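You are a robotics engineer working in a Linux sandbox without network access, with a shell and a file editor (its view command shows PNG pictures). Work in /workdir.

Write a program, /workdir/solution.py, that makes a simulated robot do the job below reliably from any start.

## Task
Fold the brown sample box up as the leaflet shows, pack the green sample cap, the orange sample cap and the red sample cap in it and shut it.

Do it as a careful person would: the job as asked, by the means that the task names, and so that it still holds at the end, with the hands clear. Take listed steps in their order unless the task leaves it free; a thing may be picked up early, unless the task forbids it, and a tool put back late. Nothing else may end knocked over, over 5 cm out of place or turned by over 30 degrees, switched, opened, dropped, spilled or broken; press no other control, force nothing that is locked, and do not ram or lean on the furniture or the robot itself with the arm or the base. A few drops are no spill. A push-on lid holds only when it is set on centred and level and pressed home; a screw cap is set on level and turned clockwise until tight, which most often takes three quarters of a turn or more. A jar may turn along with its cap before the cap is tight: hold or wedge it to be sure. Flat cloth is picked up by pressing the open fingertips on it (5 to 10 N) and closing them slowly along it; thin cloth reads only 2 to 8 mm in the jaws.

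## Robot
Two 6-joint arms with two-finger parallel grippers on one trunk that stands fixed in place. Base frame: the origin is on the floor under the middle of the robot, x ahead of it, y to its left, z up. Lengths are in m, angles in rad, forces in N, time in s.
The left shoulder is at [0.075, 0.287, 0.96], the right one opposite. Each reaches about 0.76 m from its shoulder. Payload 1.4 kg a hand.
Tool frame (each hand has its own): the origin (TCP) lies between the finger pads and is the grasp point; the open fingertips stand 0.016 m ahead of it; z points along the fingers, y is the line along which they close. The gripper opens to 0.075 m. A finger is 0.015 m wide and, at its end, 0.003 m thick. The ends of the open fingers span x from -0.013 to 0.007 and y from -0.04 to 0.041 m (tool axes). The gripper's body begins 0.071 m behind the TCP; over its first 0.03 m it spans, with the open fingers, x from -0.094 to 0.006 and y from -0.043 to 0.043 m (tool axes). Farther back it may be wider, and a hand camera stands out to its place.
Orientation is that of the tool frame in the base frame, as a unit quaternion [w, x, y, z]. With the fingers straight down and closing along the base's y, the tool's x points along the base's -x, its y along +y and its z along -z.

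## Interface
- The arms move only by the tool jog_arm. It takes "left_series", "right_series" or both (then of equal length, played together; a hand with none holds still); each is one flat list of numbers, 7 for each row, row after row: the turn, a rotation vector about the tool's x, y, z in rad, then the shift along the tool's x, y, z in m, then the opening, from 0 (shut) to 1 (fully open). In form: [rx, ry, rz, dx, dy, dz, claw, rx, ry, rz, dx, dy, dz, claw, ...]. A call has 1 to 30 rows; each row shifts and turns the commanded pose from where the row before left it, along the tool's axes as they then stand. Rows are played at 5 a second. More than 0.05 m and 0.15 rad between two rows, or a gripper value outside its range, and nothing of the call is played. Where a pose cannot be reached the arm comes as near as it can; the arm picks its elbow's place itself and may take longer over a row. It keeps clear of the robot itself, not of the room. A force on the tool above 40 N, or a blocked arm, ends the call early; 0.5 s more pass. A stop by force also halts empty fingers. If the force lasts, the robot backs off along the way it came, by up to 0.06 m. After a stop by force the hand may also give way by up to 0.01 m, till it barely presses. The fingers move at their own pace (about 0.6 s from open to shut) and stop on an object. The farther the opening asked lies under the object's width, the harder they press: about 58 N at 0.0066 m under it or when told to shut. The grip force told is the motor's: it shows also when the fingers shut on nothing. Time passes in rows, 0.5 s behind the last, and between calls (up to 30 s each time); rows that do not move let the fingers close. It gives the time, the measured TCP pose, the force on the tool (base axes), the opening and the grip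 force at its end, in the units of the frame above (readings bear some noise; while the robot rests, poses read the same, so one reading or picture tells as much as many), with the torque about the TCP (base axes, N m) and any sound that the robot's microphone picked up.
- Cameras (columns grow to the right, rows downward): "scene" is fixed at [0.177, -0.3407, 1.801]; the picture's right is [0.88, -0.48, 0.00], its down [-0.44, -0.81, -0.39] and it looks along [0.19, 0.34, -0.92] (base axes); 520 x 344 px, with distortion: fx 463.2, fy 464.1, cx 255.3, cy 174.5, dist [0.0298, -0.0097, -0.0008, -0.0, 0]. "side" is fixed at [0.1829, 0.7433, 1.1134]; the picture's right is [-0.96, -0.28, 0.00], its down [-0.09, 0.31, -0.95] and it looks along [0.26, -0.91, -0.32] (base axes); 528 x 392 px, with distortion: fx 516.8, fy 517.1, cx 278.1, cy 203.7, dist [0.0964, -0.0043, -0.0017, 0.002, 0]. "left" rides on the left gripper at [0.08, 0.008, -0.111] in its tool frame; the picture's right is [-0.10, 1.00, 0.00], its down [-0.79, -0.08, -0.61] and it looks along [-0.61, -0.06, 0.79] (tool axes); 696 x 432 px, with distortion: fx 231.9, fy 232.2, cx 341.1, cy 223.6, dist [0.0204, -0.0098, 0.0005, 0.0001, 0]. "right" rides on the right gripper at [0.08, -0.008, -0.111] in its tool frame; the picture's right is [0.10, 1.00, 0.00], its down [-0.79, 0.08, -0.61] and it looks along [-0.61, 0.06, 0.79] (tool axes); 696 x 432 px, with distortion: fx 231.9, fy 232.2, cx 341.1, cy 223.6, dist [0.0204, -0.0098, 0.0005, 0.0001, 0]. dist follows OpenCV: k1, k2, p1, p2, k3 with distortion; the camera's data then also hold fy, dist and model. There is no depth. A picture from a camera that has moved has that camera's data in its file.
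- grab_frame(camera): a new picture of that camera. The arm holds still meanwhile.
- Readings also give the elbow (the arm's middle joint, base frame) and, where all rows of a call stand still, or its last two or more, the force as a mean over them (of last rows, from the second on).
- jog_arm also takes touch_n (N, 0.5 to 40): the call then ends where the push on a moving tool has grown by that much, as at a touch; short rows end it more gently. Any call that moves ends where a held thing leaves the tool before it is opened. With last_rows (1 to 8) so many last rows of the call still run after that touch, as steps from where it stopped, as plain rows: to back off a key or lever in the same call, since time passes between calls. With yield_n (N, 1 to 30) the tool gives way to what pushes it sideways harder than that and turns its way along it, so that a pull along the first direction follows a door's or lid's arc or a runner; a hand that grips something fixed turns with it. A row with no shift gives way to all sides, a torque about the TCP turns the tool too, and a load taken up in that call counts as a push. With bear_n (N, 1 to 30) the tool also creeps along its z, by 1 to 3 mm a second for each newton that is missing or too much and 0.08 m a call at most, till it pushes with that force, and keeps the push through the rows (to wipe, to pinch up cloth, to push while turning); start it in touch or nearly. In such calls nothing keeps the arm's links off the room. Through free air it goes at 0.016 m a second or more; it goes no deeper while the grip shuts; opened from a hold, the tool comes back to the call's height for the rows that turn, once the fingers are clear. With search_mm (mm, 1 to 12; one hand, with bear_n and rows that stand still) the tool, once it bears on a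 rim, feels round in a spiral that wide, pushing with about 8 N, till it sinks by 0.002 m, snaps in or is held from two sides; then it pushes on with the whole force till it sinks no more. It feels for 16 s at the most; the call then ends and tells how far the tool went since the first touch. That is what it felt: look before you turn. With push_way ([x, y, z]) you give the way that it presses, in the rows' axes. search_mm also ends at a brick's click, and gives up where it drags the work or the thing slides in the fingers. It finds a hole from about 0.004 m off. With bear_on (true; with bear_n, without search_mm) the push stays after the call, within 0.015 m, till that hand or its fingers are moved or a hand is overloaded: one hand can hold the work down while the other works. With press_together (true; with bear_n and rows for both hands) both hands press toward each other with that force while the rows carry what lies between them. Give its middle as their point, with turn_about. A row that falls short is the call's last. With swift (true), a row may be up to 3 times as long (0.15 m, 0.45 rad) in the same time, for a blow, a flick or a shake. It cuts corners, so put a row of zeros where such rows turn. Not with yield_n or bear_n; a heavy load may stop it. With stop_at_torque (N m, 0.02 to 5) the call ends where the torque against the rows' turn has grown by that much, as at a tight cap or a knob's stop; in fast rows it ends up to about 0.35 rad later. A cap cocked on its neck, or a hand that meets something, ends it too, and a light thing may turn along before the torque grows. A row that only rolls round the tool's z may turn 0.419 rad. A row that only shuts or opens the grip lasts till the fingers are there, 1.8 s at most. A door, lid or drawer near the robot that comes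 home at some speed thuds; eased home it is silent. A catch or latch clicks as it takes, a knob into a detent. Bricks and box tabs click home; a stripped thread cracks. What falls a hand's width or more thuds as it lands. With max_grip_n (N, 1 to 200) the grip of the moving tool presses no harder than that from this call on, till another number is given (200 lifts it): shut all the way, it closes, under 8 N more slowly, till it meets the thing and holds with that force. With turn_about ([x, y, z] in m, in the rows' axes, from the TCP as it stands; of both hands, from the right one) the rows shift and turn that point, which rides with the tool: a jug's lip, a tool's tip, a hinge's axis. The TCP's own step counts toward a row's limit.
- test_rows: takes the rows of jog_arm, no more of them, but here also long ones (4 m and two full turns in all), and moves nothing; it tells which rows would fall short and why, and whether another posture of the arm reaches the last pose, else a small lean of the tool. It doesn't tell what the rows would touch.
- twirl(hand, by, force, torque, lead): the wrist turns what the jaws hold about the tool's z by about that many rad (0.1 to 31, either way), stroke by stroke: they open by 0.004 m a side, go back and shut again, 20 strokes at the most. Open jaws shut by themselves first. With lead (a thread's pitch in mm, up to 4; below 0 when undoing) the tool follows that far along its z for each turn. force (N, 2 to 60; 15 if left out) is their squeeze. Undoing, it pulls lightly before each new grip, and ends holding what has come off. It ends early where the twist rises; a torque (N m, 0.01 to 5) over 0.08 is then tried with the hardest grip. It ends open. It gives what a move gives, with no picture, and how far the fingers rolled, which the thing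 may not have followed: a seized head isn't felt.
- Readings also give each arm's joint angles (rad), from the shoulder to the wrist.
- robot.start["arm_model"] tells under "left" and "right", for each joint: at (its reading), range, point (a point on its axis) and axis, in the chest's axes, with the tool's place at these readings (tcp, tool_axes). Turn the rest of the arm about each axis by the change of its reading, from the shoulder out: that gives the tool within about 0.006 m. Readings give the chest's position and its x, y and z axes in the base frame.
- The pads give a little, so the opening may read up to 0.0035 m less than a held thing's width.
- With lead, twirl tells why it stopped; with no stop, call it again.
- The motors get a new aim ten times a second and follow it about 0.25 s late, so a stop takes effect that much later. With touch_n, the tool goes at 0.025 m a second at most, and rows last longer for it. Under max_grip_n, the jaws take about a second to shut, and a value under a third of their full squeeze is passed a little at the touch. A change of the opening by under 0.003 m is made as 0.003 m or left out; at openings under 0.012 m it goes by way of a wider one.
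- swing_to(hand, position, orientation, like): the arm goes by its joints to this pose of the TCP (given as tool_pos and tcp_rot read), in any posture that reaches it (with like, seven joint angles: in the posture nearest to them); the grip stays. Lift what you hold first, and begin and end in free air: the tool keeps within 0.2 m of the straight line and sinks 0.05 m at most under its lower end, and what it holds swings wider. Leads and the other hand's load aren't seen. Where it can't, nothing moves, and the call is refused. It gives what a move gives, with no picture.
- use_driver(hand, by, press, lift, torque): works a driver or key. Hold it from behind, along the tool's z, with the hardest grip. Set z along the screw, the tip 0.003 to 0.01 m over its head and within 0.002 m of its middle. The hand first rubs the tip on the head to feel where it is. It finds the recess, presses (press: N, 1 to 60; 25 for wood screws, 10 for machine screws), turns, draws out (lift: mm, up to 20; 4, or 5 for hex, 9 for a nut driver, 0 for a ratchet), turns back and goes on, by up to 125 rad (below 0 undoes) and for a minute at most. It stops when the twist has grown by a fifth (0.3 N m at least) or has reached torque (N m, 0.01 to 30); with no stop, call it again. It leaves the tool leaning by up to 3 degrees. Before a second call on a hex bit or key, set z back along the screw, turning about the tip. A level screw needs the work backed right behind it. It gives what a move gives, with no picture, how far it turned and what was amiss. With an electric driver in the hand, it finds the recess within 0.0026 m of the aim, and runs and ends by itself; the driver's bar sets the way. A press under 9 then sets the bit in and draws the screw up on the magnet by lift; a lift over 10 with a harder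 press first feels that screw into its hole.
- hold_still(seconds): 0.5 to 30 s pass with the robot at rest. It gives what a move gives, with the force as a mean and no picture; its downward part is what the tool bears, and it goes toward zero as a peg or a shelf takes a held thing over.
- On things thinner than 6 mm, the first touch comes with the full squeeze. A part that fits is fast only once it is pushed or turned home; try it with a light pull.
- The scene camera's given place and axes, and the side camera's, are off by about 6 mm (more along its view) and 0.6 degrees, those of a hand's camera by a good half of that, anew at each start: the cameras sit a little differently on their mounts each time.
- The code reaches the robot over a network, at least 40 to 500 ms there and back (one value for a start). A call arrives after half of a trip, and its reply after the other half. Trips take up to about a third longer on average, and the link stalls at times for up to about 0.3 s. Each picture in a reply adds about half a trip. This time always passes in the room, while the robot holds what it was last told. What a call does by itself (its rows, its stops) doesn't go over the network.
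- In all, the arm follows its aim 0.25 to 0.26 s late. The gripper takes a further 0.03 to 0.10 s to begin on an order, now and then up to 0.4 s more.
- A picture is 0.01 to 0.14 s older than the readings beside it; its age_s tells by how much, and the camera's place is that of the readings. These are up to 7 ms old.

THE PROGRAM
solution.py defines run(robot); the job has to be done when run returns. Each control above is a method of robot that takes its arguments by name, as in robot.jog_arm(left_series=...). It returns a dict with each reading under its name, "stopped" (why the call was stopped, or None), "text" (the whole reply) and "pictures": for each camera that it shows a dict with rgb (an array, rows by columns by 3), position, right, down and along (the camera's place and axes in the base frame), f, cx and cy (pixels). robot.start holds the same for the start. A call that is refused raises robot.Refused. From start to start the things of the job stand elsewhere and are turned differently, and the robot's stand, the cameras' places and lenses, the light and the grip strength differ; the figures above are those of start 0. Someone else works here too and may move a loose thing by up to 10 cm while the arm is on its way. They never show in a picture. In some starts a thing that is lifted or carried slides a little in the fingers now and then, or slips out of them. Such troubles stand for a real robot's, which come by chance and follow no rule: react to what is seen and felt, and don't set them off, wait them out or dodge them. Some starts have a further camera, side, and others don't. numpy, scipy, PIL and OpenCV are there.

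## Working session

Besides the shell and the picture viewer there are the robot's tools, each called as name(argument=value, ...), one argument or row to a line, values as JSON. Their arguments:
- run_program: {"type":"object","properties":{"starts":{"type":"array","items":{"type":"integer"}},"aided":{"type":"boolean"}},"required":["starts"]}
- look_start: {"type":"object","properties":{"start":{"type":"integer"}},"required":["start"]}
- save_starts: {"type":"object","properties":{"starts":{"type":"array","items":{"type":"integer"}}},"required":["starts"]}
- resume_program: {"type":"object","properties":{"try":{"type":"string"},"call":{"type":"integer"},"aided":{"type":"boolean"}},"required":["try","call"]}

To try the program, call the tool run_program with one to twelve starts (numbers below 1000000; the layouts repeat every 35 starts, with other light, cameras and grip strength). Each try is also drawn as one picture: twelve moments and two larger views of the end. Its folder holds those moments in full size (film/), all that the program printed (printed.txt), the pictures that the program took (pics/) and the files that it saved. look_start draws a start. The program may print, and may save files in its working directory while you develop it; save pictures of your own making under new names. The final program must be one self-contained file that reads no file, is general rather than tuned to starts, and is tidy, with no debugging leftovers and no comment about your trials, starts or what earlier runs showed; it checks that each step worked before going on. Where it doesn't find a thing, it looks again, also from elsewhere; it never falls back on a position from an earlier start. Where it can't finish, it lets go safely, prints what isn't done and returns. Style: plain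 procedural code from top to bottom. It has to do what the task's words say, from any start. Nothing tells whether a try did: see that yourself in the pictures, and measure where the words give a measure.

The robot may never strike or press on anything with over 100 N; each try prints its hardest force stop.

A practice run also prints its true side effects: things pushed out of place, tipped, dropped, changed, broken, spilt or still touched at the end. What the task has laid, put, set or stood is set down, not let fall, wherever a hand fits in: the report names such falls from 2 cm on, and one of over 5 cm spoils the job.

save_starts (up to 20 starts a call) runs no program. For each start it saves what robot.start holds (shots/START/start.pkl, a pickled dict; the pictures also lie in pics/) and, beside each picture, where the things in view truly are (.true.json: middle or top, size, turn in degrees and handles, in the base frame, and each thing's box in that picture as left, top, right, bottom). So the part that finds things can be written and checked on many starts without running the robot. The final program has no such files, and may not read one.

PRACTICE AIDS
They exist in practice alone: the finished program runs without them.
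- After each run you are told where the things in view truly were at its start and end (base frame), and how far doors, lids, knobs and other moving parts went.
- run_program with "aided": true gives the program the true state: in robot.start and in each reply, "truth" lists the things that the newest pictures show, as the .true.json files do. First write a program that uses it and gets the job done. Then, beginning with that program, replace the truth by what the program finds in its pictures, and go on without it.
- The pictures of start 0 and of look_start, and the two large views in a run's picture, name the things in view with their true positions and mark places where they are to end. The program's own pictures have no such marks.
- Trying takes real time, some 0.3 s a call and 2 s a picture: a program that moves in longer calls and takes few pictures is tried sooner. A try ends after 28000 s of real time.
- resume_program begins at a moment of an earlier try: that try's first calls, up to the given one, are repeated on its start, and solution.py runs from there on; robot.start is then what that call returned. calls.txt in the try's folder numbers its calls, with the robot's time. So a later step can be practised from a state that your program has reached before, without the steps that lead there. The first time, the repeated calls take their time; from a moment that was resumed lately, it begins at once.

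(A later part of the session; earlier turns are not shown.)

```bash
cd /workdir; wc -l src/*.py; cat src/f_steps.py
```

```text
  343 src/a_arms.py
  280 src/b_sight.py
  176 src/c_setup.py
  309 src/d_moves.py
  117 src/dbg.py
  177 src/e_caps.py
  368 src/f_steps.py
   22 src/z_run.py
 1792 total

# ---------------------------------------------------------------- the steps

FRONTWARD, LIDWARD = (-1, 0), (1, 0)
FLEX = 0.0005  # how far a fingertip gives sideways, unseen by the joints, for each newton
# Where a hand lies low on the table beside the box, for each of the box's working places
LOW_ZONES = {"left side": [rectangle(-70, 130, -270, 0), rectangle(-155, 262, -200, 0)],
             "right side": [rectangle(-70, 130, 0, 270), rectangle(-155, 262, 0, 200)],
             "front": [rectangle(-285, 0, -80, 110)], "lid": [rectangle(0, 390, -100, 110)]}
ROUTE = ("right side", "left side", "right side", "front", "lid")


def set_up():
    """Calibrates, finds the table and the caps, and chooses where the box is to lie for each step."""
    views = calibrate()
    map_table(views[1:])
    for colour in CAPS:
        NOW.caps[colour] = find_cap(views, colour)
        if NOW.caps[colour] is None:
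            locate(colour)
    near, far, right = table_edges()
    left = {x: room((x, 0), (0, 1)) for x in (0.4, 0.44, 0.48)}
    x, y = np.clip(far - 0.2, 0.395, 0.41), np.clip(right + 0.35, -0.05, 0.06)
    shift = np.clip(0.325 - min(left.values()), 0, 0.03)
    NOW.places = {"pivot": (np.clip(min(near + 0.15, far - 0.255), 0.33, 0.43), y / 2),
                  "right side": (x, 0.035, 194), "left side": (x, -0.035 - shift, 166),
                  "front": (np.clip(near + 0.19, 0.34, 0.42), y, 98),
                  "lid": (max(0.365, near + 0.13), np.clip(min(y, left[0.4] - 0.5), -0.14, 0), 98),
                  "right wing": (max(0.38, near + 0.13), 0.01, 225),
                  "left wing": (max(0.365, near + 0.13), np.clip(left[0.48] - 0.45, -0.13, -0.02), 135),
                  "flap": (max(0.375, near + 0.13), np.clip(left[0.44] - 0.38, -0.04, 0), 86)}


def fold_sides():
    """The blank is turned lid toward the robot, so that each hand has the other-named side next to it."""
    clear_way(ROUTE)
    for hand in HANDS[::-1]:
        goal = NOW.places[hand + " side"]
        if hand == "right":
            achieve("turn the blank round", lambda: lies_at(*goal), lambda: drag_stroke(goal, NOW.places["pivot"]), 14)
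        bring(goal)
        out = (0, -SIDE[hand])
        stand_up(hand, OTHER[hand] + " side", (20, out[1] * 101.5), out, 41, slide=70)


def fold_ear(hand, name):
    """Grips an ear from above and twists it in, its tip lifted over the slots, while the other hand holds the base."""
    side, end = SIDE[OTHER[hand]], PANELS[name][2][0]
    hinge = np.array([end * 63.2, side * (101.5 + 22.5 * cos(NOW.box[OTHER[hand] + " side"]))])

    def pose(angle, pitch):
        way, lift = np.array([end * cos(angle), -side * sin(angle)]), min(angle, 90) / 30
        heading = NOW.box["yaw"] + np.degrees(np.arctan2(way[1], way[0]))
        return spot(*hinge + 33 * way, 23 + lift), facing(heading, pitch + lift)

    def arc(option):
        return [pose(angle, option[1]) for angle in np.linspace(option[0], 147, 10)]

    options = [(start, pitch) for start in np.arange(max(0, NOW.box[name]), 120, 3) for pitch in (0, 3, 6, 9)]
    start, pitch = first_reachable(hand, sorted(options, key=sum), arc)
    press(OTHER[hand], spot(0, -side * 54, 3), leaning(180, -5, side * 27), 9)
    take(hand, pose((start + NOW.box[name]) / 2, pitch)[0], pose(start, pitch)[1], 40, alone=False)
    go(hand, *[to(*step) for step in arc((start, pitch))[1:]], turn_step=0.14, hold=2)
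    check_card(hand)
    wait(8)
    go(hand, *[to(*pose(angle, pitch)) for angle in np.linspace(147, 87, 4)], turn_step=0.14)
    leave(hand)
    lift_off(OTHER[hand])
    NOW.box[name] = 87


def fold_ears():
    for hand in HANDS[::-1]:
        for name in (OTHER[hand] + " front ear", OTHER[hand] + " back ear"):
            bring(NOW.places[OTHER[hand] + " side"])
            achieve("fold the " + name, lambda: NOW.box[name] > 50, lambda: fold_ear(hand, name), 4, {name: (-30, 100)})
            NOW.box[name] = 87


def on_front(front, top, far, off=0.0, v=0.0):
    """A place on the straight inner wall: far from its crease, and off its outer face."""
    angle = front + top
    return spot(-66.7 - 41 * cos(front) - (6.8 + far) * cos(angle) - off * sin(angle), v,
                1.5 + 41 * sin(front) + (6.8 + far) * sin(angle) - off * cos(angle))


def hold_for_front():
    press("left", spot(25, -25, 3), leaning(-110, -38, -8), 16)


def raise_front():
    """Takes the inner wall and lifts the whole front by it, pulling inward so that the base crease takes the bend."""
    def way(front, force):
        top = 20 - front / 10
        return to(on_front(front, top, 15, v=12), astride(FRONTWARD, 18, front + top - 90),
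                  push=force * along(sin(front), 0, cos(front)))

    start_crease("right", ["top", "inner"], (-111, 10), FRONTWARD, 43.5, (0, 20))
    hold_for_front()
    fork("right", (-66.7, 12), FRONTWARD, 88, 66, 18, alone=False)
    go("right", *[way(front, 3.5) for front in np.linspace(12, 93, 8)], hold=2)
    wait(6)
    go("right", *[way(front, 0) for front in np.linspace(90, 55, 4)])
    leave("right", back=0.045)
    lift_off("left")
    NOW.box.update(front=52, top=16)


def roll_front():
    """One finger rolls the inner wall over and down; the jaws squeeze both walls together and press the tabs home."""
    def way(at, lean, opening, push=None):
        return to(at, astride(FRONTWARD, 12, -lean), opening, push, finger(FRONTWARD, -1, opening + 3, 5))

    def over(front, top, lean, opening, force, off=3):
        return way(on_front(front, top, 27, off), lean, opening, force * along(sin(front + top), 0, cos(front + top)))

    def inside(z, opening, lean=0):
        return way(spot(opening - 66.7, 0, z), lean, opening)

    hold_for_front()
    front, top = NOW.box["front"], NOW.box["top"] + NOW.box["inner"]
    if top < 70:
        first = over(front, top, 50, 45, 0, off=14)
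        come("right", dict(first, at=first["at"] + along(-0.02, 0, 0.04)), alone=False)
        go("right", first, hold=2)
        go("right", over(front + 3, top + 4, 50, 45, 0), over(72, top + 6, 48, 45, 1.5), over(90, top + 9, 45, 45, 3),
           over(90, 60, 38, 45, 4.5), over(90, 75, 30, 42, 5), over(90, 90, 22, 40, 4), step=0.01, hold=0)
    else:
        hover("right", way(spot(-70, 0, 52), 35, 43), over=0, alone=False)
        go("right", way(spot(-50, 0, 54), 30, 43, along(2, 0, 0)), way(spot(-31, 0, 48), 24, 41, along(2, 0, -1)), step=0.01)
    servo({"right": [inside(36, 35, 12), inside(28, 33, 4), inside(21, 31), inside(16, 29), inside(15, 27)]}, 14, step=0.008)
    go("right", *[inside(14, opening) for opening in (23, 19, 15, 10)], step=0.008)
    go("right", to(gap=0))
    go("right", to(), max_grip_n=12)
    for force in (12, 20, 26, 32):
        go("right", to(push=-force * UP), push_step=3, hold=2)
        if "click" in NOW.sounds:
            break
    go("right", to(push=np.zeros(3)), hold=0)
    leave("right", 35, 0.06)
    press("right", spot(-62, 0, 45), astride(FRONTWARD, 12, 0), 22, alone=False)
    lift_off("right")
    lift_off("left")


def fold_front():
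    clear_way(ROUTE[3:])
    bring(NOW.places["front"])
    achieve("raise the front wall", lambda: NOW.box["front"] > 35, raise_front, 3, {"front": (0, 90), "top": (0, 60)})
    achieve("roll the front wall over and lock it", lambda: NOW.box["front"] > 82, roll_front, 5,
            {"front": (30, 94), "top": (0, 92)},
            ({}, dict(front=89, top=89, inner=91), dict(front=52, top=54, inner=63)))
    NOW.box.update(front=89, top=89, inner=91)


def on_lid(back, lid, far, off=0.0, v=0.0):
    """A place on the lid: far from its crease, and off its inner face."""
    angle = back + lid
    return spot(66.6 + 41 * cos(back) + far * cos(angle) - off * sin(angle), v,
                1.5 + 41 * sin(back) + far * sin(angle) + off * cos(angle))


def behind_lid(back, lid, opening=0, force=None):
    """A left fingertip against the lid's outside. While the lid is low, that is near its free edge."""
    angle = back + lid
    far = np.interp(angle, (30, 85), (132 if NOW.box["flap"] < 30 else 90, 66))
    lean = np.interp(angle, (30, 90, 138, 147, 153), (62, 48, 45, 39, 35))
    push = None if force is None else force * along(-sin(angle), 0, cos(angle))
    return to(on_lid(back, lid, far, -1.5), astride(LIDWARD, max(2, 14 - angle / 8), -lean), opening, push,
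              finger(LIDWARD, -1, opening + 3, 4))


def behind_back(back, lean):
    """The open left jaws, one fingertip against the back wall's outside and the other over the lid."""
    return to(on_lid(back, 0, -11, -3), astride(LIDWARD, 2, -lean), 72, point=finger(LIDWARD, 1, 75, 4))


def hold_front_wall():
    press("right", spot(-62.5, 0, 44), leaning(-90, 35, -10), 15)
    go("right", to(push=along(2.5, 0, -15)))


def get_behind(first):
    """The left hand comes in from behind the box."""
    come("left", dict(first, at=first["at"] + along(0.055, 0, 0.08)), alone=False)
    go("left", to(first["at"] + along(0.045, 0, 0.007)), first, step=0.015)


def prop_lid():
    """Tips the box by one of its sides, so that a left finger gets under the flat lid."""
    def pose(tilt, side):
        edge, tip = spot(-68, 0), about(along(0, -1, 0), tilt)
        return edge + tip @ (spot(15, side * 102, 22) - edge), tip @ facing(NOW.box["yaw"])

    side = first_reachable("right", (1, -1), lambda s: [pose(10, s), (pose(0, s)[0] + 0.06 * UP, pose(0, s)[1])])
    take("right", *pose(0, side))
    go("right", to(*pose(10, side)), turn_step=0.04, hold=2)
    check_card("right")
    get_behind(behind_lid(4, 0))
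    go("right", to(*pose(4, side)), turn_step=0.04, hold=2)
    leave("right", back=0.06)


def push_lid_upright(back, lid):
    go("left", *[behind_lid(angle, max(lid, 0), force=1) for angle in np.linspace(back, 90, 8)], step=0.015)


def draw_back(hand, u):
    aim = ARM[hand].aim
    go(hand, to(aim["at"] + along(u / 1000, 0, 0.02), push=np.zeros(3)), hold=0)


def raise_lid():
    """The lid is the lever: the crease under the back wall bears most, and takes the bend."""
    back, lid = NOW.box["back"], NOW.box["lid"]
    lying = back + lid < 16
    if lying:
        prop_lid()
    press("right", spot(8, -35, 3), leaning(-90, 33), 15, alone=not lying)
    if not lying:
        get_behind(behind_lid(back - 12, lid))
    push_lid_upright(max(back, 8), lid)
    go("left", behind_lid(90, 7, force=1.5))
    wait(8)
    go("left", *[behind_lid(angle, 0, force=0) for angle in (80, 65, 50, 35)], step=0.015)
    draw_back("left", 50)
    lift_off("right")
    NOW.box["back"] = 48


def fold_back():
    """Caps on the lid's side are first brought round to the front, while the way over the box is still open."""
    ahead = (GRID - spot(0, 0)[:2]) @ along(1, 0, 0)[:2]
    for colour in CAPS:
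        if in_box(flat(NOW.caps[colour]))[0] > 30:
            move_cap(colour, -np.maximum(*map(reach_map, HANDS)) - (ahead > -0.03))
            survey()
    clear_way(("lid", "right wing", "left wing", "flap", "lid"), back=48)
    survey()
    bring(NOW.places["lid"])
    achieve("raise the back wall", lambda: NOW.box["back"] > 33, raise_lid, 5, {"back": (0, 90), "lid": (-10, 50)})


def fold_on_lid(hand, name, grips, top):
    """Takes a wing or the flap by its faces, turns it to top degrees and eases it back. A grip is a place on the blank
    and the slant, toward the hand's own side, from which the fingers come down along the lid."""
    def pose(angle, u, v, slant):
        place, turn = panel_frames({**NOW.box, name: angle})[name]
        x, z = flat([sin(slant), SIDE[hand] * cos(slant)]), flat([-cos(slant), SIDE[hand] * sin(slant)])
        return place + turn @ (u, v, 0) / 1000, turn @ np.array([x, np.cross(z, x), z]).T

    def arc(grip):
        return [pose(angle, *grip) for angle in np.linspace(NOW.box[name], top, 11)]

    grip = first_reachable(hand, grips, arc)
    if name == "flap":
        hold_front_wall()
    else:
        press(OTHER[hand], spot(-20, 0, 3), facing(SIDE[hand] * 30, 10, SIDE[hand] * 10), 12)
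    take(hand, *arc(grip)[0], 40, 0.085, alone=False)
    go(hand, *[to(*step) for step in arc(grip)[1:]], turn_step=0.14, hold=2)
    check_card(hand)
    wait(8)
    go(hand, *[to(*pose(angle, *grip)) for angle in np.linspace(top, top * KEPT, 4)], turn_step=0.14)
    leave(hand)
    lift_off(OTHER[hand])
    NOW.box[name] = top * KEPT


def fold_wings():
    """Each hand folds the wing that lies next to it; the left one then folds the flap."""
    jobs = [(hand + " wing", hand, OTHER[hand] + " wing", [(196, -SIDE[hand] * 117, slant) for slant in (27, 22, 32, 17)], 153)
            for hand in HANDS[::-1]]
    jobs.append(("flap", "left", "flap", [(248, v, slant) for v in (0, 45) for slant in (-30, -38, -46, -54)], 100))
    for place, hand, name, grips, top in jobs:
        bring(NOW.places[place])
        achieve("fold the " + name, lambda: NOW.box[name] > top * KEPT - 16, lambda: fold_on_lid(hand, name, grips, top),
                4, {name: (0, 110), "back": (22, 70)})


def is_packed(views, colour):
    inside = footprint([np.array([spot(u, v) for u, v in rectangle(-60, 60, -98, 98)])])
    return sum((from_above(view, cap_colours(view)[colour], CAP_HEIGHT) * inside).sum() for view in views) > 220


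def pack():
    """The slots are filled from near to far, so that the broad side of the fingers faces the empty part of the box."""
    bring(NOW.places["lid"])
    loose = CAPS
    for _ in range(3):
        for colour in loose:
            move_cap(colour)
            views = survey()
        loose = [colour for colour in CAPS if not is_packed(views, colour)]
        if not loose:
            return
        for colour in loose:
            locate(colour)
    raise Trouble("the caps don't all lie in the box")


def lower_lid():
    """Stands the back wall up and bends the lid over it. A lid bent before mustn't meet the ears on the way."""
    back, lid = NOW.box["back"], max(NOW.box["lid"], 2)
    hold_front_wall()
    if lid < 25:
        get_behind(behind_lid(back - 14, lid))
        push_lid_upright(back, lid)
        go("left", behind_lid(90, lid, 72, 1.5), hold=3)
        servo({"left": [behind_lid(90, angle, 72) for angle in np.linspace(lid, 57, 5)[1:]]}, 4.5, step=0.012)
    else:
        get_behind(behind_back(back - 8, 62))
        servo({"left": [behind_back(back, lean) for back, lean in ((60, 62), (70, 62), (80, 58), (88, 50), (90, 42))]},
              8, step=0.012)
    go("left", dict(behind_back(90, 35), push=along(-1.5, 0, -3.5)), step=0.012, hold=3)


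def over_corner(lid, flap, force=0.0):
    """The right jaws astride the lid's front corner: the steered fingertip on the flap, the other over the lid."""
    at = on_lid(90, lid, 123 + 22 * cos(flap) + 1.5 * sin(flap), 22 * sin(flap) - 1.5 * cos(flap))
    return to(at + along(FLEX * force, 0, 0), astride(FRONTWARD, 12, 49 - lid), 38, along(force, 0, -force / 2),
              finger(FRONTWARD, 1, 38, 5))


def backstop(force, lean=35):
    way = behind_back(90, lean)
    return dict(way, at=way["at"] - along(FLEX * force, 0, 0), push=along(-force, 0, 0))


def tuck_flap():
    """Bends the flap in, a little farther each time, until it goes down behind the front wall."""
    go("right", to(push=np.zeros(3)), to(spot(-80, 0, 62)), to(spot(-115, 0, 80)), to(spot(-110, 0, 125)), hold=0)
    go("right", over_corner(56, 20), over_corner(61, 35), hold=3)
    settle("right", tries=1)
    path = ((63, 45, 0), (64, 57, 1), (65, 70, 2.5), (66, 85, 4.5), (68, 94, 6))
    move({"left": [backstop(max(2, force)) for *_, force in path], "right": [over_corner(*step) for step in path]}, step=0.005)
    for flap in range(100, 125, 6):
        above, below = (over_corner(lid, flap, 6.5) for lid in (70, 78))
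        del above["push"], below["push"]
        servo({"left": [to()] * 2, "right": [above] * 2}, 11, step=0.005, hold=2)
        go("right", below, step=0.005, hold=3)
        short = in_box(where("right")[0]) - in_box(below["at"])
        if short[2] < 4 and short[0] > -7:
            return
    raise Trouble("the flap doesn't get past the front wall")


def close_lid():
    if not lies_at(*NOW.places["lid"], near=0.04, degrees=14):
        bring(NOW.places["lid"])
    lower_lid()
    tuck_flap()
    level = astride(FRONTWARD, 12, 3)
    move({"left": [backstop(4, 44), backstop(3, 48)],
          "right": [to(spot(-61, 0, 60), level, push=along(1, 0, -3)), to(spot(-63, 0, 44.5), push=-9 * UP)]}, step=0.006, hold=2)
    wait(8)
    draw_back("left", 60)
    lift_off("right")


def shut():
    achieve("shut the lid", lambda: NOW.box["back"] > 80 and NOW.box["back"] + NOW.box["lid"] > 173, close_lid, 5,
            {"back": (22, 94), "lid": (-10, 100)}, ({}, dict(back=88, lid=94, flap=84), dict(back=55, lid=55, flap=57)))


STEPS = (("finding the things", set_up), ("the sides", fold_sides), ("the ears", fold_ears),
         ("the front wall", fold_front), ("the back wall", fold_back), ("the wings and the flap", fold_wings),
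         ("packing the caps", pack), ("shutting the lid", shut))
```

```bash
cd /workdir; cat src/a_arms.py
```

```text
"""Folds a die-cut mailer box, packs three caps in it and shuts it, with two arms.

The flat blank first serves as a calibration target for both arms. Each crease is then started by a pinch, folded
well past its place to beat the spring of the card, and measured in the hand cameras against a jointed model.
The base frame is in metres. The box frame is in millimetres: u from the front wall to the lid, v to the left of
that, z up from the table. Angles of tools and creases are in degrees, joint angles in radians.
"""
import re
from contextlib import suppress
from itertools import cycle, product
from types import SimpleNamespace

import cv2
import numpy as np
from scipy.ndimage import (binary_fill_holes, distance_transform_edt, gaussian_filter1d, map_coordinates,
                           uniform_filter1d)
from scipy.optimize import least_squares
from scipy.spatial.transform import Rotation

HANDS = ("left", "right")
SIDE = {"left": 1, "right": -1}
OTHER = {"left": "right", "right": "left"}
TABLE = 0.74
UP = np.array([0.0, 0.0, 1.0])
FINGERS_DOWN = np.diag([-1.0, 1.0, -1.0])
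WRIST_TO_TOOL = np.array([[0.0, 0, 1], [0, 1, 0], [-1, 0, 0]])
TOOL_OFFSET = np.array([0.044, 0, 0.1663])
JOINT_LOW = np.array([-2.58, -1.535, 0.27, -1.535, 0.035, -2.059])
JOINT_HIGH = np.array([3.01, 2.059, 3.054, 1.535, 3.106, 2.059])
JOINT_STIFFNESS = np.array([80, 80, 80, 10, 10, 10.0])
JOINT_FRICTION = np.radians([0.4, 1.1, 0.85, 1.0, 0.75, 0.8])
JOINT_PLAY = np.radians([0.14, 0.09, 0.08, 0.16, 0.14, 0.25])
JOINT_SAG = np.radians([0, 0, 0, 0.7, 0.7, 0.3])
FULL_GRIP = 200
# The robot keeps these balls (x, y, z in the tool frame, radius) off its shoulders and the block under its trunk.
# The first two ride on the fingers.
GUARD_BALLS = np.array([(-15, 0, -47, 49), (-15, 0, -47, 49), (-69, 0, -87, 61), (85, 0, -124, 33),
                        (-44, 0, -166, 45)]) / 1000
TRUNK = np.array([0.144, 0.414, 0.85])
LEAFLET_TOP = TABLE + 0.27

NOW = SimpleNamespace(robot=None, reply=None, sounds="", box=None, free=None, leaflets=None, caps={}, places={},
                      table_warmth={})
ARM = {hand: SimpleNamespace() for hand in HANDS}


class Trouble(Exception):
    """A move was stopped or can't be made, or a check failed."""


# ---------------------------------------------------------------- geometry

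def rot(vector):
    return cv2.Rodrigues(np.asarray(vector, float))[0]


def rotvec(matrix):
    return cv2.Rodrigues(matrix)[0].ravel()


def about(axis, degrees):
    return rot(np.asarray(axis, float) * np.radians(degrees))


def norm(vector):
    return float(np.linalg.norm(vector))


def sin(degrees):
    return np.sin(np.radians(degrees))


def cos(degrees):
    return np.cos(np.radians(degrees))


def wrap(degrees):
    return (degrees + 180) % 360 - 180


def facing(yaw, pitch=0.0, roll=0.0):
    """Fingers down and the camera looking toward yaw; pitch tips the fingers that way, roll to the left of it."""
    return about(UP, yaw) @ about((1, 0, 0), roll) @ about((0, -1, 0), pitch) @ FINGERS_DOWN


def fingertip(x=1.0, y=0.0):
    """A point in the plane of the fingertips, from millimetres along the tool's x and y."""
    return np.array([x, y, 16.0]) / 1000


# ---------------------------------------------------------------- arm model

def shoulder(hand):
    return np.array([0.06, 0.3 * SIDE[hand], 0.96])


def chain(hand, q):
    """The nominal tool place and axes, and the place and axis of each joint."""
    s = SIDE[hand]
    links = (((0, 0, -s), 0, (0.02, 0, 0)), ((0, 1, 0), 0, (0, 0, 0.264)), ((0, 1, 0), np.pi / 2, (0.245, 0, 0.06)),
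             ((0, 1, 0), 0, (0.074, 0, 0)), ((0, 0, s), np.pi / 2, (0, 0, 0)), ((-s, 0, 0), 0, (0, 0, 0)))
    place, turn, origins, axes = shoulder(hand), np.eye(3), [], []
    for angle, (axis, zero, link) in zip(q, links):
        origins.append(place)
        axes.append(turn @ axis)
        turn = turn @ rot(np.multiply(axis, angle - zero))
        place = place + turn @ link
    turn = turn @ WRIST_TO_TOOL
    return place + turn @ TOOL_OFFSET, turn, np.array(origins), np.array(axes)


def jacobian(hand, q, point):
    place, turn, origins, axes = chain(hand, q)
    return np.cross(axes, place + turn @ point - origins).T


def inverse(hand, place, turn):
    """The nominal joint angles for a tool pose."""
    s = SIDE[hand]
    wrist = place - turn @ TOOL_OFFSET - shoulder(hand)
    swing = np.arctan2(wrist[1], wrist[0])
    local = rot(-swing * UP) @ turn @ WRIST_TO_TOOL.T
    dip = np.arctan2(-local[2, 0], local[0, 0])
    out, up = np.hypot(*wrist[:2]) - 0.02 - 0.074 * np.cos(dip), wrist[2] + 0.074 * np.sin(dip)
    upper, fore = 0.264, np.hypot(0.245, 0.06)
    stretch = (out ** 2 + up ** 2 - upper ** 2 - fore ** 2) / (2 * upper * fore)
    if abs(stretch) > 1:
        raise Trouble(f"the {hand} arm can't reach {np.round(place, 3)}")
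    bend = np.arccos(stretch)
    lift = np.arctan2(out, up) - np.arctan2(fore * np.sin(bend), upper + fore * np.cos(bend))
    elbow = bend + np.arctan2(0.06, 0.245)
    return np.array([-s * swing, lift, elbow, dip - lift - elbow + np.pi / 2,
                     np.pi / 2 + s * np.arcsin(np.clip(local[1, 0], -1, 1)),
                     -s * np.arctan2(-local[1, 2], local[1, 1])])


def sag(hand, q):
    """How far the wrist joints give under the gripper's weight."""
    return JOINT_SAG * jacobian(hand, q, (-0.035, 0, -0.1))[2] * -8.8


def true_pose(hand, q, error):
    """The tool pose for joint readings q. error holds six joint offsets, then the shoulder's shift and tilt."""
    q = q + error[:6]
    place, turn = chain(hand, q + sag(hand, q))[:2]
    tilt = rot((*error[9:11], 0))
    return shoulder(hand) + error[6:9] + tilt @ (place - shoulder(hand)), tilt @ turn


def solve(hand, at, turn, point, spare=0.03):
    """The joint readings at which a point of the tool truly lies at the given place."""
    error = ARM[hand].error
    tilt = rot((*error[9:11], 0)).T
    q = inverse(hand, shoulder(hand) + tilt @ (at - turn @ point - shoulder(hand) - error[6:9]), tilt @ turn)
    q = q - sag(hand, q) - error[:6]
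    if np.any(q < JOINT_LOW + spare) or np.any(q > JOINT_HIGH - spare):
        raise Trouble(f"a joint of the {hand} arm is at its limit for {np.round(at, 3)}")
    return q


def clearance(hand, at, turn, point=fingertip(), opening=0):
    """How far the arm keeps off the robot and the leaflets; far below zero for a joint near its limit."""
    try:
        q = solve(hand, at, turn, point, spare=0.1)
    except Trouble:
        return -1
    place, axes, origins, _ = chain(hand, q)
    balls = place + GUARD_BALLS[:, :3] @ axes.T + np.outer((1, -1, 0, 0, 0), axes[:, 1]) * opening / 2000
    to_trunk = np.linalg.norm(np.maximum(np.abs(balls) - TRUNK, 0), axis=1)
    to_shoulder = np.linalg.norm(np.maximum(np.abs(balls - shoulder(hand)) - 0.048 * UP, 0), axis=1) - 0.04
    wrist = np.array([0.3 * origins[2] + 0.7 * origins[3], origins[3], origins[4]])
    to_leaflets = np.maximum(sample(NOW.leaflets, cell(wrist)), wrist[:, 2] - LEAFLET_TOP) - 0.045
    return min((np.minimum(to_trunk, to_shoulder) - GUARD_BALLS[:, 3]).min(), to_leaflets.min()) if q[2] > 0.62 else -1


def can_reach(hand, at, turn, opening=0):
    return clearance(hand, at, turn, opening=opening) > 0.011


def less_play(hand, q):
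    """Joint readings, less the play on the side that each motor pulls to."""
    return q - JOINT_PLAY * np.clip((ARM[hand].command_q - q) / (JOINT_FRICTION - JOINT_PLAY), -1, 1)


def joints(hand):
    return less_play(hand, np.delete(NOW.reply[hand + "_joint angles"], 2))


def where(hand):
    """The true place of the tool point in use, and the tool's axes."""
    place, turn = true_pose(hand, joints(hand), ARM[hand].error)
    return place + turn @ ARM[hand].aim["point"], turn


def gap(hand):
    return NOW.reply[hand + "_gripper_width"] * 1000


# ---------------------------------------------------------------- moving

def rebase(hand):
    """Takes the measured pose as the command, as the robot does at the start and after a stop."""
    arm = ARM[hand]
    w, x, y, z = NOW.reply[hand + "_tcp_rot"]
    arm.command = np.array(NOW.reply[hand + "_tool_pos"]), Rotation.from_quat([x, y, z, w]).as_matrix()
    arm.command_q = np.delete(NOW.reply[hand + "_joint angles"], 2)


def aim_here(hand):
    arm = ARM[hand]
    arm.q, arm.heading = joints(hand), np.zeros(6)
    at, turn = where(hand)
    arm.aim.update(at=at, turn=turn, push=np.zeros(3))


def to(at=None, turn=None, gap=None, push=None, point=None):
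    """A waypoint: the place of a tool point, the tool's axes, the opening in mm and the force to push with."""
    given = dict(at=at, turn=turn, gap=gap, push=push, point=point)
    return {key: value for key, value in given.items() if value is not None}


def use(hand, point):
    """Steers another point of the tool from now on."""
    aim = ARM[hand].aim
    aim.update(at=aim["at"] + aim["turn"] @ (point - aim["point"]), point=point)


def target(hand, q, aim):
    """The joint command that leads q by the friction and by what it takes to push as aimed."""
    arm = ARM[hand]
    arm.heading = np.clip(arm.heading + (q - arm.q) / np.radians(0.15), -1, 1)
    arm.q = q
    lead = np.where(arm.heading > 0, *arm.friction) * arm.heading
    lead = lead + jacobian(hand, q, aim["point"]).T @ aim["push"] / JOINT_STIFFNESS
    return np.clip(q + lead, JOINT_LOW + 0.02, JOINT_HIGH - 0.02), aim["gap"]


def row(hand, q, opening):
    arm = ARM[hand]
    (place, turn), (new_place, new_turn) = arm.command, chain(hand, q)[:2]
    shift, twist = turn.T @ (new_place - place), rotvec(turn.T @ new_turn)
    share = 1 / max(1, norm(shift) / 0.049, norm(twist) / 0.148)
    arm.command, arm.command_q = (place + turn @ shift * share, turn @ rot(twist * share)), q
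    return [float(value) for value in (*twist * share, *shift * share, np.clip(opening / 75, 0, 1))]


def play(targets, **options):
    """Plays joint commands for one or both hands. Springy card can look like a lost load: that stop is passed."""
    NOW.sounds = ""
    for _ in range(20):
        count = len(next(iter(targets.values())))
        if not count:
            return
        idle = {hand: [(arm.command_q, arm.aim["gap"])] * count for hand, arm in ARM.items()}
        series = {hand + "_series": [value for step in steps[:30] for value in row(hand, *step)]
                  for hand, steps in targets.items()}
        NOW.reply = NOW.robot.jog_arm(**series, **options)
        text = NOW.reply["text"]
        NOW.sounds += " ".join(re.findall("heard.*", text))
        if not NOW.reply["stopped"] and "out of reach" not in text:
            targets = {hand: steps[30:] for hand, steps in targets.items()}
            continue
        for hand in HANDS:
            rebase(hand)
        stop = re.search(r"stopped in row (\d+)", text)
        if not stop or "left the tool" not in text:
            break
        done = min(int(stop.group(1)), count) - 1
        targets = {hand: steps[done:done + 1] + steps[done:] for hand, steps in {**idle, **targets}.items()}
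    for hand in HANDS:
        aim_here(hand)
    raise Trouble(f"a move was cut short ({NOW.reply['stopped']})")


def blend(start, end, share):
    mixed = {key: start[key] + (end[key] - start[key]) * share for key in ("at", "push", "point")}
    return dict(mixed, gap=end["gap"], turn=start["turn"] @ rot(rotvec(start["turn"].T @ end["turn"]) * share))


def move(ways, step=0.025, turn_step=0.11, push_step=5, hold=1, **options):
    """Moves one or both hands along straight lines through their waypoints, then holds for some rows."""
    aims = {hand: [ARM[hand].aim] for hand in ways}
    for leg in zip(*ways.values()):
        ends = {hand: (aims[hand][-1], {**aims[hand][-1], **way}) for hand, way in zip(ways, leg)}
        count = max(max(1, norm(b["at"] - a["at"]) / step, norm(b["point"] - a["point"]) / step,
                        norm(rotvec(a["turn"].T @ b["turn"])) / turn_step, norm(b["push"] - a["push"]) / push_step)
                    for a, b in ends.values())
        count = int(np.ceil(count - 1e-6))
        for hand in ways:
            aims[hand] += [blend(*ends[hand], (i + 1) / count) for i in range(count)]
    aims = {hand: steps[1:] + steps[-1:] * hold for hand, steps in aims.items()}
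    poses = {hand: [solve(hand, aim["at"], aim["turn"], aim["point"]) for aim in aims[hand]] for hand in ways}
    for hand in ways:
        ARM[hand].aim = aims[hand][-1]
    play({hand: [target(hand, *pair) for pair in zip(poses[hand], aims[hand])] for hand in ways}, **options)


def go(hand, *ways, **options):
    move({hand: ways}, **options)


def travel(ways, hold=0, **options):
    """Moves one or both hands by their joints through free air."""
    aims = {hand: {**ARM[hand].aim, "push": np.zeros(3), "point": fingertip(), **way} for hand, way in ways.items()}
    ends = {hand: (ARM[hand].q, solve(hand, aim["at"], aim["turn"], aim["point"])) for hand, aim in aims.items()}
    count = 1
    for hand in ways:
        poses = [chain(hand, q) for q in np.linspace(*ends[hand], 11)]
        for a, b in zip(poses, poses[1:]):
            count = max(count, 10 * norm(b[0] - a[0]) / 0.04, 10 * norm(rotvec(a[1].T @ b[1])) / 0.125)
        ARM[hand].aim = aims[hand]
    shares = np.minimum(1, np.arange(1, np.ceil(count) + 1 + hold) / np.ceil(count))
    play({hand: [target(hand, a + (b - a) * share, aims[hand]) for share in shares]
          for hand, (a, b) in ends.items()}, **options)


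def settle(hand, tries=2):
    """Learns each joint's friction from where it came to rest, and closes in on the aim."""
    arm = ARM[hand]
    for left in range(tries, -1, -1):
        arm.q = joints(hand)
        lag = (arm.command_q - arm.q) * arm.heading
        for j in np.flatnonzero(np.abs(arm.heading) > 0.99):
            arm.friction[int(arm.heading[j] < 0), j] = np.clip(lag[j], 0.2 * JOINT_FRICTION[j], 2.4 * JOINT_FRICTION[j])
        if not left or norm(where(hand)[0] - arm.aim["at"]) < 0.0012:
            return
        go(hand, to(), hold=2)


def servo(ways, most, **options):
    """Follows waypoints against a load, each hand pushing harder (up to most newtons) for what it falls short."""
    for leg in zip(*ways.values()):
        move({hand: [way] for hand, way in zip(ways, leg)}, **options)
        for hand in ways:
            aim = ARM[hand].aim
            levers = jacobian(hand, joints(hand), aim["point"])
            push = aim["push"] + 0.6 * np.linalg.solve(levers / JOINT_STIFFNESS @ levers.T, aim["at"] - where(hand)[0])
            aim["push"] = push * most / max(most, norm(push))


def wait(seconds):
    NOW.reply = NOW.robot.hold_still(seconds=seconds)
```

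```bash
cd /workdir; cat src/d_moves.py src/z_run.py
```

```text
# ---------------------------------------------------------------- looking at the box

def box_top():
    return max(solid[:, 2].max() for solid in solids(NOW.box))


def measure(views, guesses, loose, turns, reach):
    """Places the box, scans the loose creases (name -> range) from each guess, and refines the best outcome."""
    outcomes = []
    for guess in guesses:
        box = search(views, {**NOW.box, **guess}, turns, reach)[0]
        box = fit(views, box, dict(x=0.01, y=0.01, yaw=3), (0.001, 0.004), (10, 6)).box
        for name in list(loose) * min(2, len(loose)):
            box[name] = scan(views, box, name, *loose[name])
        outcomes.append((coverage(views, box), box))
    spread = {"x": 0.01, "y": 0.01, "yaw": 3, **dict.fromkeys(PANELS, 0.6), **dict.fromkeys(loose, 6)}
    return fit(views, max(outcomes, key=lambda pair: pair[0])[1], spread, (0.0007, 0.003), (6, 4, 3))


def survey(loose=None, guesses=({},)):
    """Brings NOW.box up to date from a view of each hand, and gives these. Looks again from higher up if it must."""
    for higher, enough in ((0, 0.7), (0.04, 0.62), (0.08, 0.55)):
        middle = spot(30, 0)
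        x, y = np.clip(middle[0] - 0.05, 0.3, 0.38), np.clip(middle[1], -0.06, 0.06)
        z = max(TABLE + 0.13, box_top() + 0.05) + higher
        ways = {hand: to(np.array([x, y + s * 0.15, z]), facing(0, 8, -s * 8), 0) for hand, s in SIDE.items()}
        for hand in HANDS:
            rise(hand, z - 0.03)
        try:
            for hand in HANDS:
                if SIDE[hand] * (ARM[hand].aim["at"][1] - y) < -0.05:
                    travel({hand: ways[hand]})
            travel(ways, hold=4, max_grip_n=FULL_GRIP)
        except Trouble:
            back_off()
            continue
        views = [take_view(hand) for hand in HANDS]
        for turns, reach in (((-15, -10, -5, 0, 5, 10, 15), 0.05), (np.arange(-180, 180, 6), 0.25)):
            result = measure(views, guesses, loose or {}, turns, reach)
            if result.hits > 70 and result.share > enough:
                NOW.box = result.box
                return views
    raise Trouble("the box can't be made out in the pictures")


# ---------------------------------------------------------------- simple moves

def rise(hand, z):
    """Straight up to a height, or as far toward it as the arm reaches."""
    at, turn = ARM[hand].aim["at"], ARM[hand].aim["turn"]
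    for height in np.arange(z, at[2] + 0.01, -0.015):
        if can_reach(hand, np.append(at[:2], height), turn):
            with suppress(Trouble):
                go(hand, to(np.append(at[:2], height), push=np.zeros(3)), hold=0)
            return


def come(hand, way, alone=True):
    """Brings a hand to a place over the work. Unless the other hand is holding the box, it makes room."""
    parting = {OTHER[hand]: resting(OTHER[hand])} if alone else {}
    travel({hand: way, **parting}, max_grip_n=FULL_GRIP)


def hover(hand, way, over=0.012, high=0.06, tries=2, alone=True, up=UP):
    """Comes down to just over a waypoint, and settles there."""
    come(hand, dict(way, at=way["at"] + high * up), alone)
    go(hand, to(way["at"] + over * up), step=0.015, hold=3)
    settle(hand, tries)


def press(hand, at, turn, force, alone=True):
    """Holds the card down with the closed fingertips."""
    hover(hand, to(at, turn, 0), high=0.075, tries=1, alone=alone)
    go(hand, to(at), to(push=-force * UP), step=0.005, push_step=2.5)


def lift_off(hand, height=0.075):
    go(hand, to(push=np.zeros(3)), to(ARM[hand].aim["at"] + height * UP), push_step=7, hold=0)


def check_card(hand):
    if not 0.9 < gap(hand) < 6:
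        raise Trouble(f"the {hand} hand isn't holding the card")


def take(hand, at, turn, opening=30, high=0.06, alone=True):
    """Grips standing card by its faces."""
    hover(hand, to(at, turn, opening), 0.03, high, 1, alone, -turn[:, 2])
    go(hand, to(at), step=0.012, hold=2)
    go(hand, to(gap=0), hold=2, max_grip_n=40)
    check_card(hand)


def leave(hand, opening=30, back=0.05):
    aim = ARM[hand].aim
    go(hand, to(gap=opening), to(), to(aim["at"] - back * aim["turn"][:, 2]), hold=0, max_grip_n=FULL_GRIP)


def leaning(yaw, to_u=0.0, to_v=0.0):
    """Tool axes in the box's frame: looking toward yaw, with the fingers tipped toward u and v."""
    return rot(along(np.radians(to_v), -np.radians(to_u), 0)) @ facing(NOW.box["yaw"] + yaw)


def astride(out, pitch, roll):
    """Tool axes with the jaws across a crease whose panel points to out. The tool looks along the crease, away from
    the robot; pitch tips the fingers that way, and roll outward."""
    axis = along(out[1], -out[0], 0)
    return about(axis, roll) @ facing(np.degrees(np.arctan(axis[1] / axis[0])), pitch)


def finger(out, outer, opening, x):
    """The tip of the finger on the outer (1) or inner (-1) side of a crease, when the jaws stand astride it."""
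    return fingertip(x, outer * np.sign(astride(out, 0, 0)[:, 1] @ along(*out, 0)) * opening / 2)


def first_reachable(hand, options, poses):
    """The first option for which the hand reaches all of poses(option) with room to spare, else the roomiest."""
    rooms = []
    for option in options:
        rooms.append(min(clearance(hand, *pose) for pose in poses(option)))
        if rooms[-1] > 0.018:
            break
    if max(rooms) < -0.005:
        raise Trouble(f"the box lies out of the {hand} hand's reach")
    return options[np.argmax(rooms)]


def back_off():
    """Sets a held cap down, lets go and draws both hands out of the work."""
    for hand in HANDS:
        aim_here(hand)
        aim = ARM[hand].aim
        if aim["at"][2] > TABLE + 0.12 and gap(hand) < 0.9:
            continue
        if gap(hand) > 45 and aim["gap"] == 0:
            with suppress(Trouble):
                go(hand, to(np.append(aim["at"][:2], max(TABLE + 0.011, aim["at"][2] - 0.06))), step=0.008)
        with suppress(Trouble):
            go(hand, to(gap=min(75, gap(hand) + 20)), max_grip_n=FULL_GRIP)
        with suppress(Trouble):
            leave(hand, ARM[hand].aim["gap"], 0.04)
        rise(hand, TABLE + 0.13)


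def achieve(what, done, act, tries, loose=None, guesses=({},)):
    """Acts and looks until the box shows what is wanted."""
    for _ in range(tries):
        if done():
            return
        try:
            act()
        except (Trouble, NOW.robot.Refused) as trouble:
            print(f"{what}: {trouble}")
            back_off()
        survey(loose, guesses)
    if not done():
        raise Trouble(f"couldn't {what}")


# ---------------------------------------------------------------- shifting the box

def lies_at(x, y, yaw, near=0.014, degrees=5):
    return np.hypot(NOW.box["x"] - x, NOW.box["y"] - y) < near and abs(wrap(NOW.box["yaw"] - yaw)) < degrees


# Small panels, in the box's frame: a fingertip on one of them takes the blank along in any direction
DRAG_POINTS = [(u, s * v) for s in (1, -1) for u, v in ((-88, 121), (0, 122), (85, 121), (180, 111))] + [(246, 0), (-134, 0)]


def drag_stroke(goal, pivot):
    """Slides the flat blank under two fingertips: to the pivot, then round it, then to the goal."""
    middle, twist = spot(50, 0, 3), wrap(goal[2] - NOW.box["yaw"])
    end = np.append(goal[:2], middle[2]) + about(UP, goal[2]) @ (0.05, 0, 0)
    if abs(twist) > 30:
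        end = np.append(pivot, middle[2])
        twist = 0 if norm(end - middle) > 0.045 else np.clip(twist, -70, 70)

    def track(u, v, share):
        return np.array([middle + (end - middle) * part + about(UP, twist * part) @ (spot(u, v, 3) - middle)
                         for part in np.linspace(0, 1.1 * share, 9)])

    def turn(hand, at):
        return facing(-SIDE[hand] * 15, np.interp(at[0], (0.22, 0.36, 0.42, 0.56), (-18, -5, 8, 30)), -SIDE[hand] * 14)

    def pulls(hand, places):
        ways = [(b, (b - a) / max(norm(b - a), 1e-4)) for a, b in zip(places, places[1:])]
        return [to(at + 0.003 * way, turn(hand, at), push=4 * way - 9 * UP) for at, way in ways]

    options = []
    for share in (1, 0.7, 0.4):
        tracks = [track(u, v, share) for u, v in DRAG_POINTS]
        tracks = [places for places in tracks if places[:, 0].min() > max(0.24, table_edges()[0] + 0.025)]
        options += [(np.abs(left[:, :2] - (0.38, 0.15)).mean() + np.abs(right[:, :2] - (0.38, -0.15)).mean() - share,
                     share, {"left": left, "right": right})
                    for left in tracks for right in tracks if (left - right)[:, 1].min() > 0.15]
    for _, share, tips in sorted(options, key=lambda option: option[0]):
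        if all(can_reach(hand, at + lift * UP, turn(hand, at)) for hand in HANDS for at in tips[hand] for lift in (0, 0.05)):
            break
    else:
        raise Trouble("the blank lies out of reach")
    travel({hand: to(tips[hand][0] + 0.04 * UP, turn(hand, tips[hand][0]), 0) for hand in HANDS})
    move({hand: [to(tips[hand][0] + 0.01 * UP)] for hand in HANDS}, step=0.015, hold=2)
    move({hand: [to(tips[hand][0]), to(push=-9 * UP)] for hand in HANDS}, step=0.005, push_step=3)
    move({hand: pulls(hand, tips[hand]) for hand in HANDS}, step=0.015)
    move({hand: [to(where(hand)[0], push=np.zeros(3)), to(where(hand)[0] + 0.05 * UP)] for hand in HANDS}, hold=0)
    x, y = (middle + (end - middle) * share - about(UP, twist * share) @ along(0.05, 0, 0))[:2]
    NOW.box.update(x=x, y=y, yaw=NOW.box["yaw"] + twist * share)


def carry_stroke(goal):
    """Slides the box toward the goal by one of its standing sides, as far as one grip allows."""
    start = np.array([NOW.box[key] for key in POSE])
    change = np.array([goal[0] - start[0], goal[1] - start[1], wrap(goal[2] - start[2])])

    def pose(share, side, heading, pitch):
        x, y, yaw = start + change * share
        return np.array([x, y, TABLE + 0.022]) + about(UP, yaw) @ (0, side * 0.102, 0), facing(yaw + heading, pitch)

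    sides = [s for name, s in SIDE.items() if abs(NOW.box[name + " side"] - 90) < 15]
    manners = [(0, 0), (0, 12), (180, 0)] + [(180, 12)] * int(NOW.box["back"] < 20)
    options = [(-10 * share + pitch / 20 - 3 * SIDE[hand] * pose(share / 2, s, 0, 0)[0][1], hand, share, s, heading, pitch)
               for hand in HANDS for s in sides for heading, pitch in manners for share in (1, 0.6, 0.3)]
    for _, hand, share, *grip in sorted(options):
        path = [pose(part, *grip) for part in np.linspace(0, share, 9)]
        if all(can_reach(hand, at + lift * UP, turn) for at, turn in path for lift in (0, 0.06)):
            take(hand, *path[0])
            go(hand, *[to(at + 0.002 * UP, turn) for at, turn in path[1:]], hold=2)
            NOW.box.update(zip(POSE, start + change * share))
            leave(hand)
            return
    raise Trouble("no side of the box can be gripped")


def bring(goal):
    achieve("bring the box into place", lambda: lies_at(*goal), lambda: carry_stroke(goal), 7)


# ---------------------------------------------------------------- creasing

KEPT = 0.585  # the share of a fold that stays when the card is let go


def pinch(hand, crease, out, length, roll, grip):
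    """Starts a flat crease: one finger holds the card down behind it, the other catches the edge and rolls it up."""
    at = spot(*(np.array(crease) - (66 - length) * np.array(out)), 3)
    pitch = first_reachable(hand, range(0, 18, 2), lambda p: [(at, astride(out, p, 32), finger(out, -1, 50, 1))])
    x = 1 if pitch < 8 else 5
    hover(hand, to(at, astride(out, pitch, roll), 72, point=finger(out, -1, 75, x)))
    go(hand, to(at), to(push=-16 * UP), step=0.005, push_step=3)
    go(hand, to(gap=40, point=finger(out, -1, 66, x)), hold=2, max_grip_n=grip)
    go(hand, to(turn=astride(out, pitch, 32), point=finger(out, -1, 50, x)), turn_step=0.09, hold=0)
    go(hand, to(gap=75, point=finger(out, -1, 75, x)), to(push=np.zeros(3)), to(at + 0.01 * UP),
       to(at + 0.05 * UP, astride(out, pitch, 5)), push_step=10, hold=0, max_grip_n=FULL_GRIP)


def lying_low(crease, out, far, pitch):
    """The place, axes and point of a hand whose lower fingertip skims the table, far from a crease."""
    return spot(*(np.array(crease) + far * np.array(out)), 4.5), astride(out, pitch, -62), finger(out, 1, 30, 5)


def fork(hand, crease, out, length, depth, pitch, alone=True):
    """Slides one finger under a raised panel, to depth from its crease, and closes the other on it."""
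    at, turn, point = lying_low(crease, out, length + 8, pitch)
    hover(hand, to(at, turn, 30, point=point), over=0.0025, high=0.055, alone=alone)
    go(hand, *[to(lying_low(crease, out, far, pitch)[0]) for far in (length + 2, depth)], step=0.006, hold=2)
    go(hand, to(point=finger(out, 1, 16, 5)), to(gap=0, point=finger(out, 1, -8, 5)), hold=2, max_grip_n=50)
    use(hand, fingertip(5))
    check_card(hand)


def fold(hand, crease, out, length, top, slide):
    """Folds a panel over to top degrees and eases it back. The box slides along to keep the arm in reach."""
    def pose(angle, pitch, slid):
        far = 19 * cos(angle) + slid
        return spot(*(np.array(crease) + far * np.array(out)), 3 + 19 * sin(angle)), astride(out, pitch, angle - 90)

    def over(pitch):
        return [pose(angle, pitch, slide * (angle - 28) / (top - 28)) for angle in np.linspace(38, top, 8)]

    pitch = first_reachable(hand, range(8, 36, 2), lambda p: over(p) + [lying_low(crease, out, length + 8, p)])
    fork(hand, crease, out, length, 21, pitch)
    go(hand, *[to(*step) for step in over(pitch)], hold=2)
    wait(8)
    go(hand, *[to(*pose(top * (KEPT + (1 - KEPT) * share), pitch, slide * share)) for share in np.linspace(1, 0, 5)])
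    leave(hand)


def start_crease(hand, names, crease, out, length, elsewhere):
    """Pinches, each time a little differently, until the panel's edge stands high enough for a finger."""
    manners = zip(cycle((0, 0, 1, 0.5, -0.5)), cycle((-4.2, -4.2, -5.7, -3.2)), cycle((10, 10, 13)))

    def act():
        shift, roll, grip = next(manners)
        pinch(hand, np.array(crease) + shift * np.array(elsewhere), out, length, roll, grip)

    achieve("lift the " + names[0], lambda: length * sin(sum(NOW.box[name] for name in names)) > 9.5, act, 16,
            dict.fromkeys(names[:1], (0, 44)))


def stand_up(hand, name, crease, out, length, top=152, slide=0):
    """Folds a panel to top degrees, so that it springs back to where it is wanted."""
    def act():
        start_crease(hand, [name], crease, out, length, 20 * np.abs(out[::-1]))
        fold(hand, crease, out, length, top, slide)
        NOW.box[name] = top * KEPT

    ears = {child: (-30, 20) for child, panel in PANELS.items() if panel[0] == name}
    achieve("fold the " + name, lambda: NOW.box[name] > top * KEPT - 12, act, 3, {name: (0, 110), **ears})


def begin(robot):
    NOW.robot, NOW.reply = robot, robot.start
    for hand, arm in ARM.items():
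        arm.error, arm.friction = np.zeros(17), np.array([JOINT_FRICTION, JOINT_FRICTION])
        arm.aim = dict(gap=gap(hand), point=fingertip())
        rebase(hand)
        aim_here(hand)


def run(robot):
    begin(robot)
    for done, (_, step) in enumerate(STEPS):
        try:
            step()
        except (Trouble, robot.Refused) as trouble:
            print(f"Stopped: {trouble}. Not done: {', '.join(name for name, _ in STEPS[done:])}.")
            back_off()
            return
    rest(*HANDS)
    print("The box is folded, packed and shut.")
```

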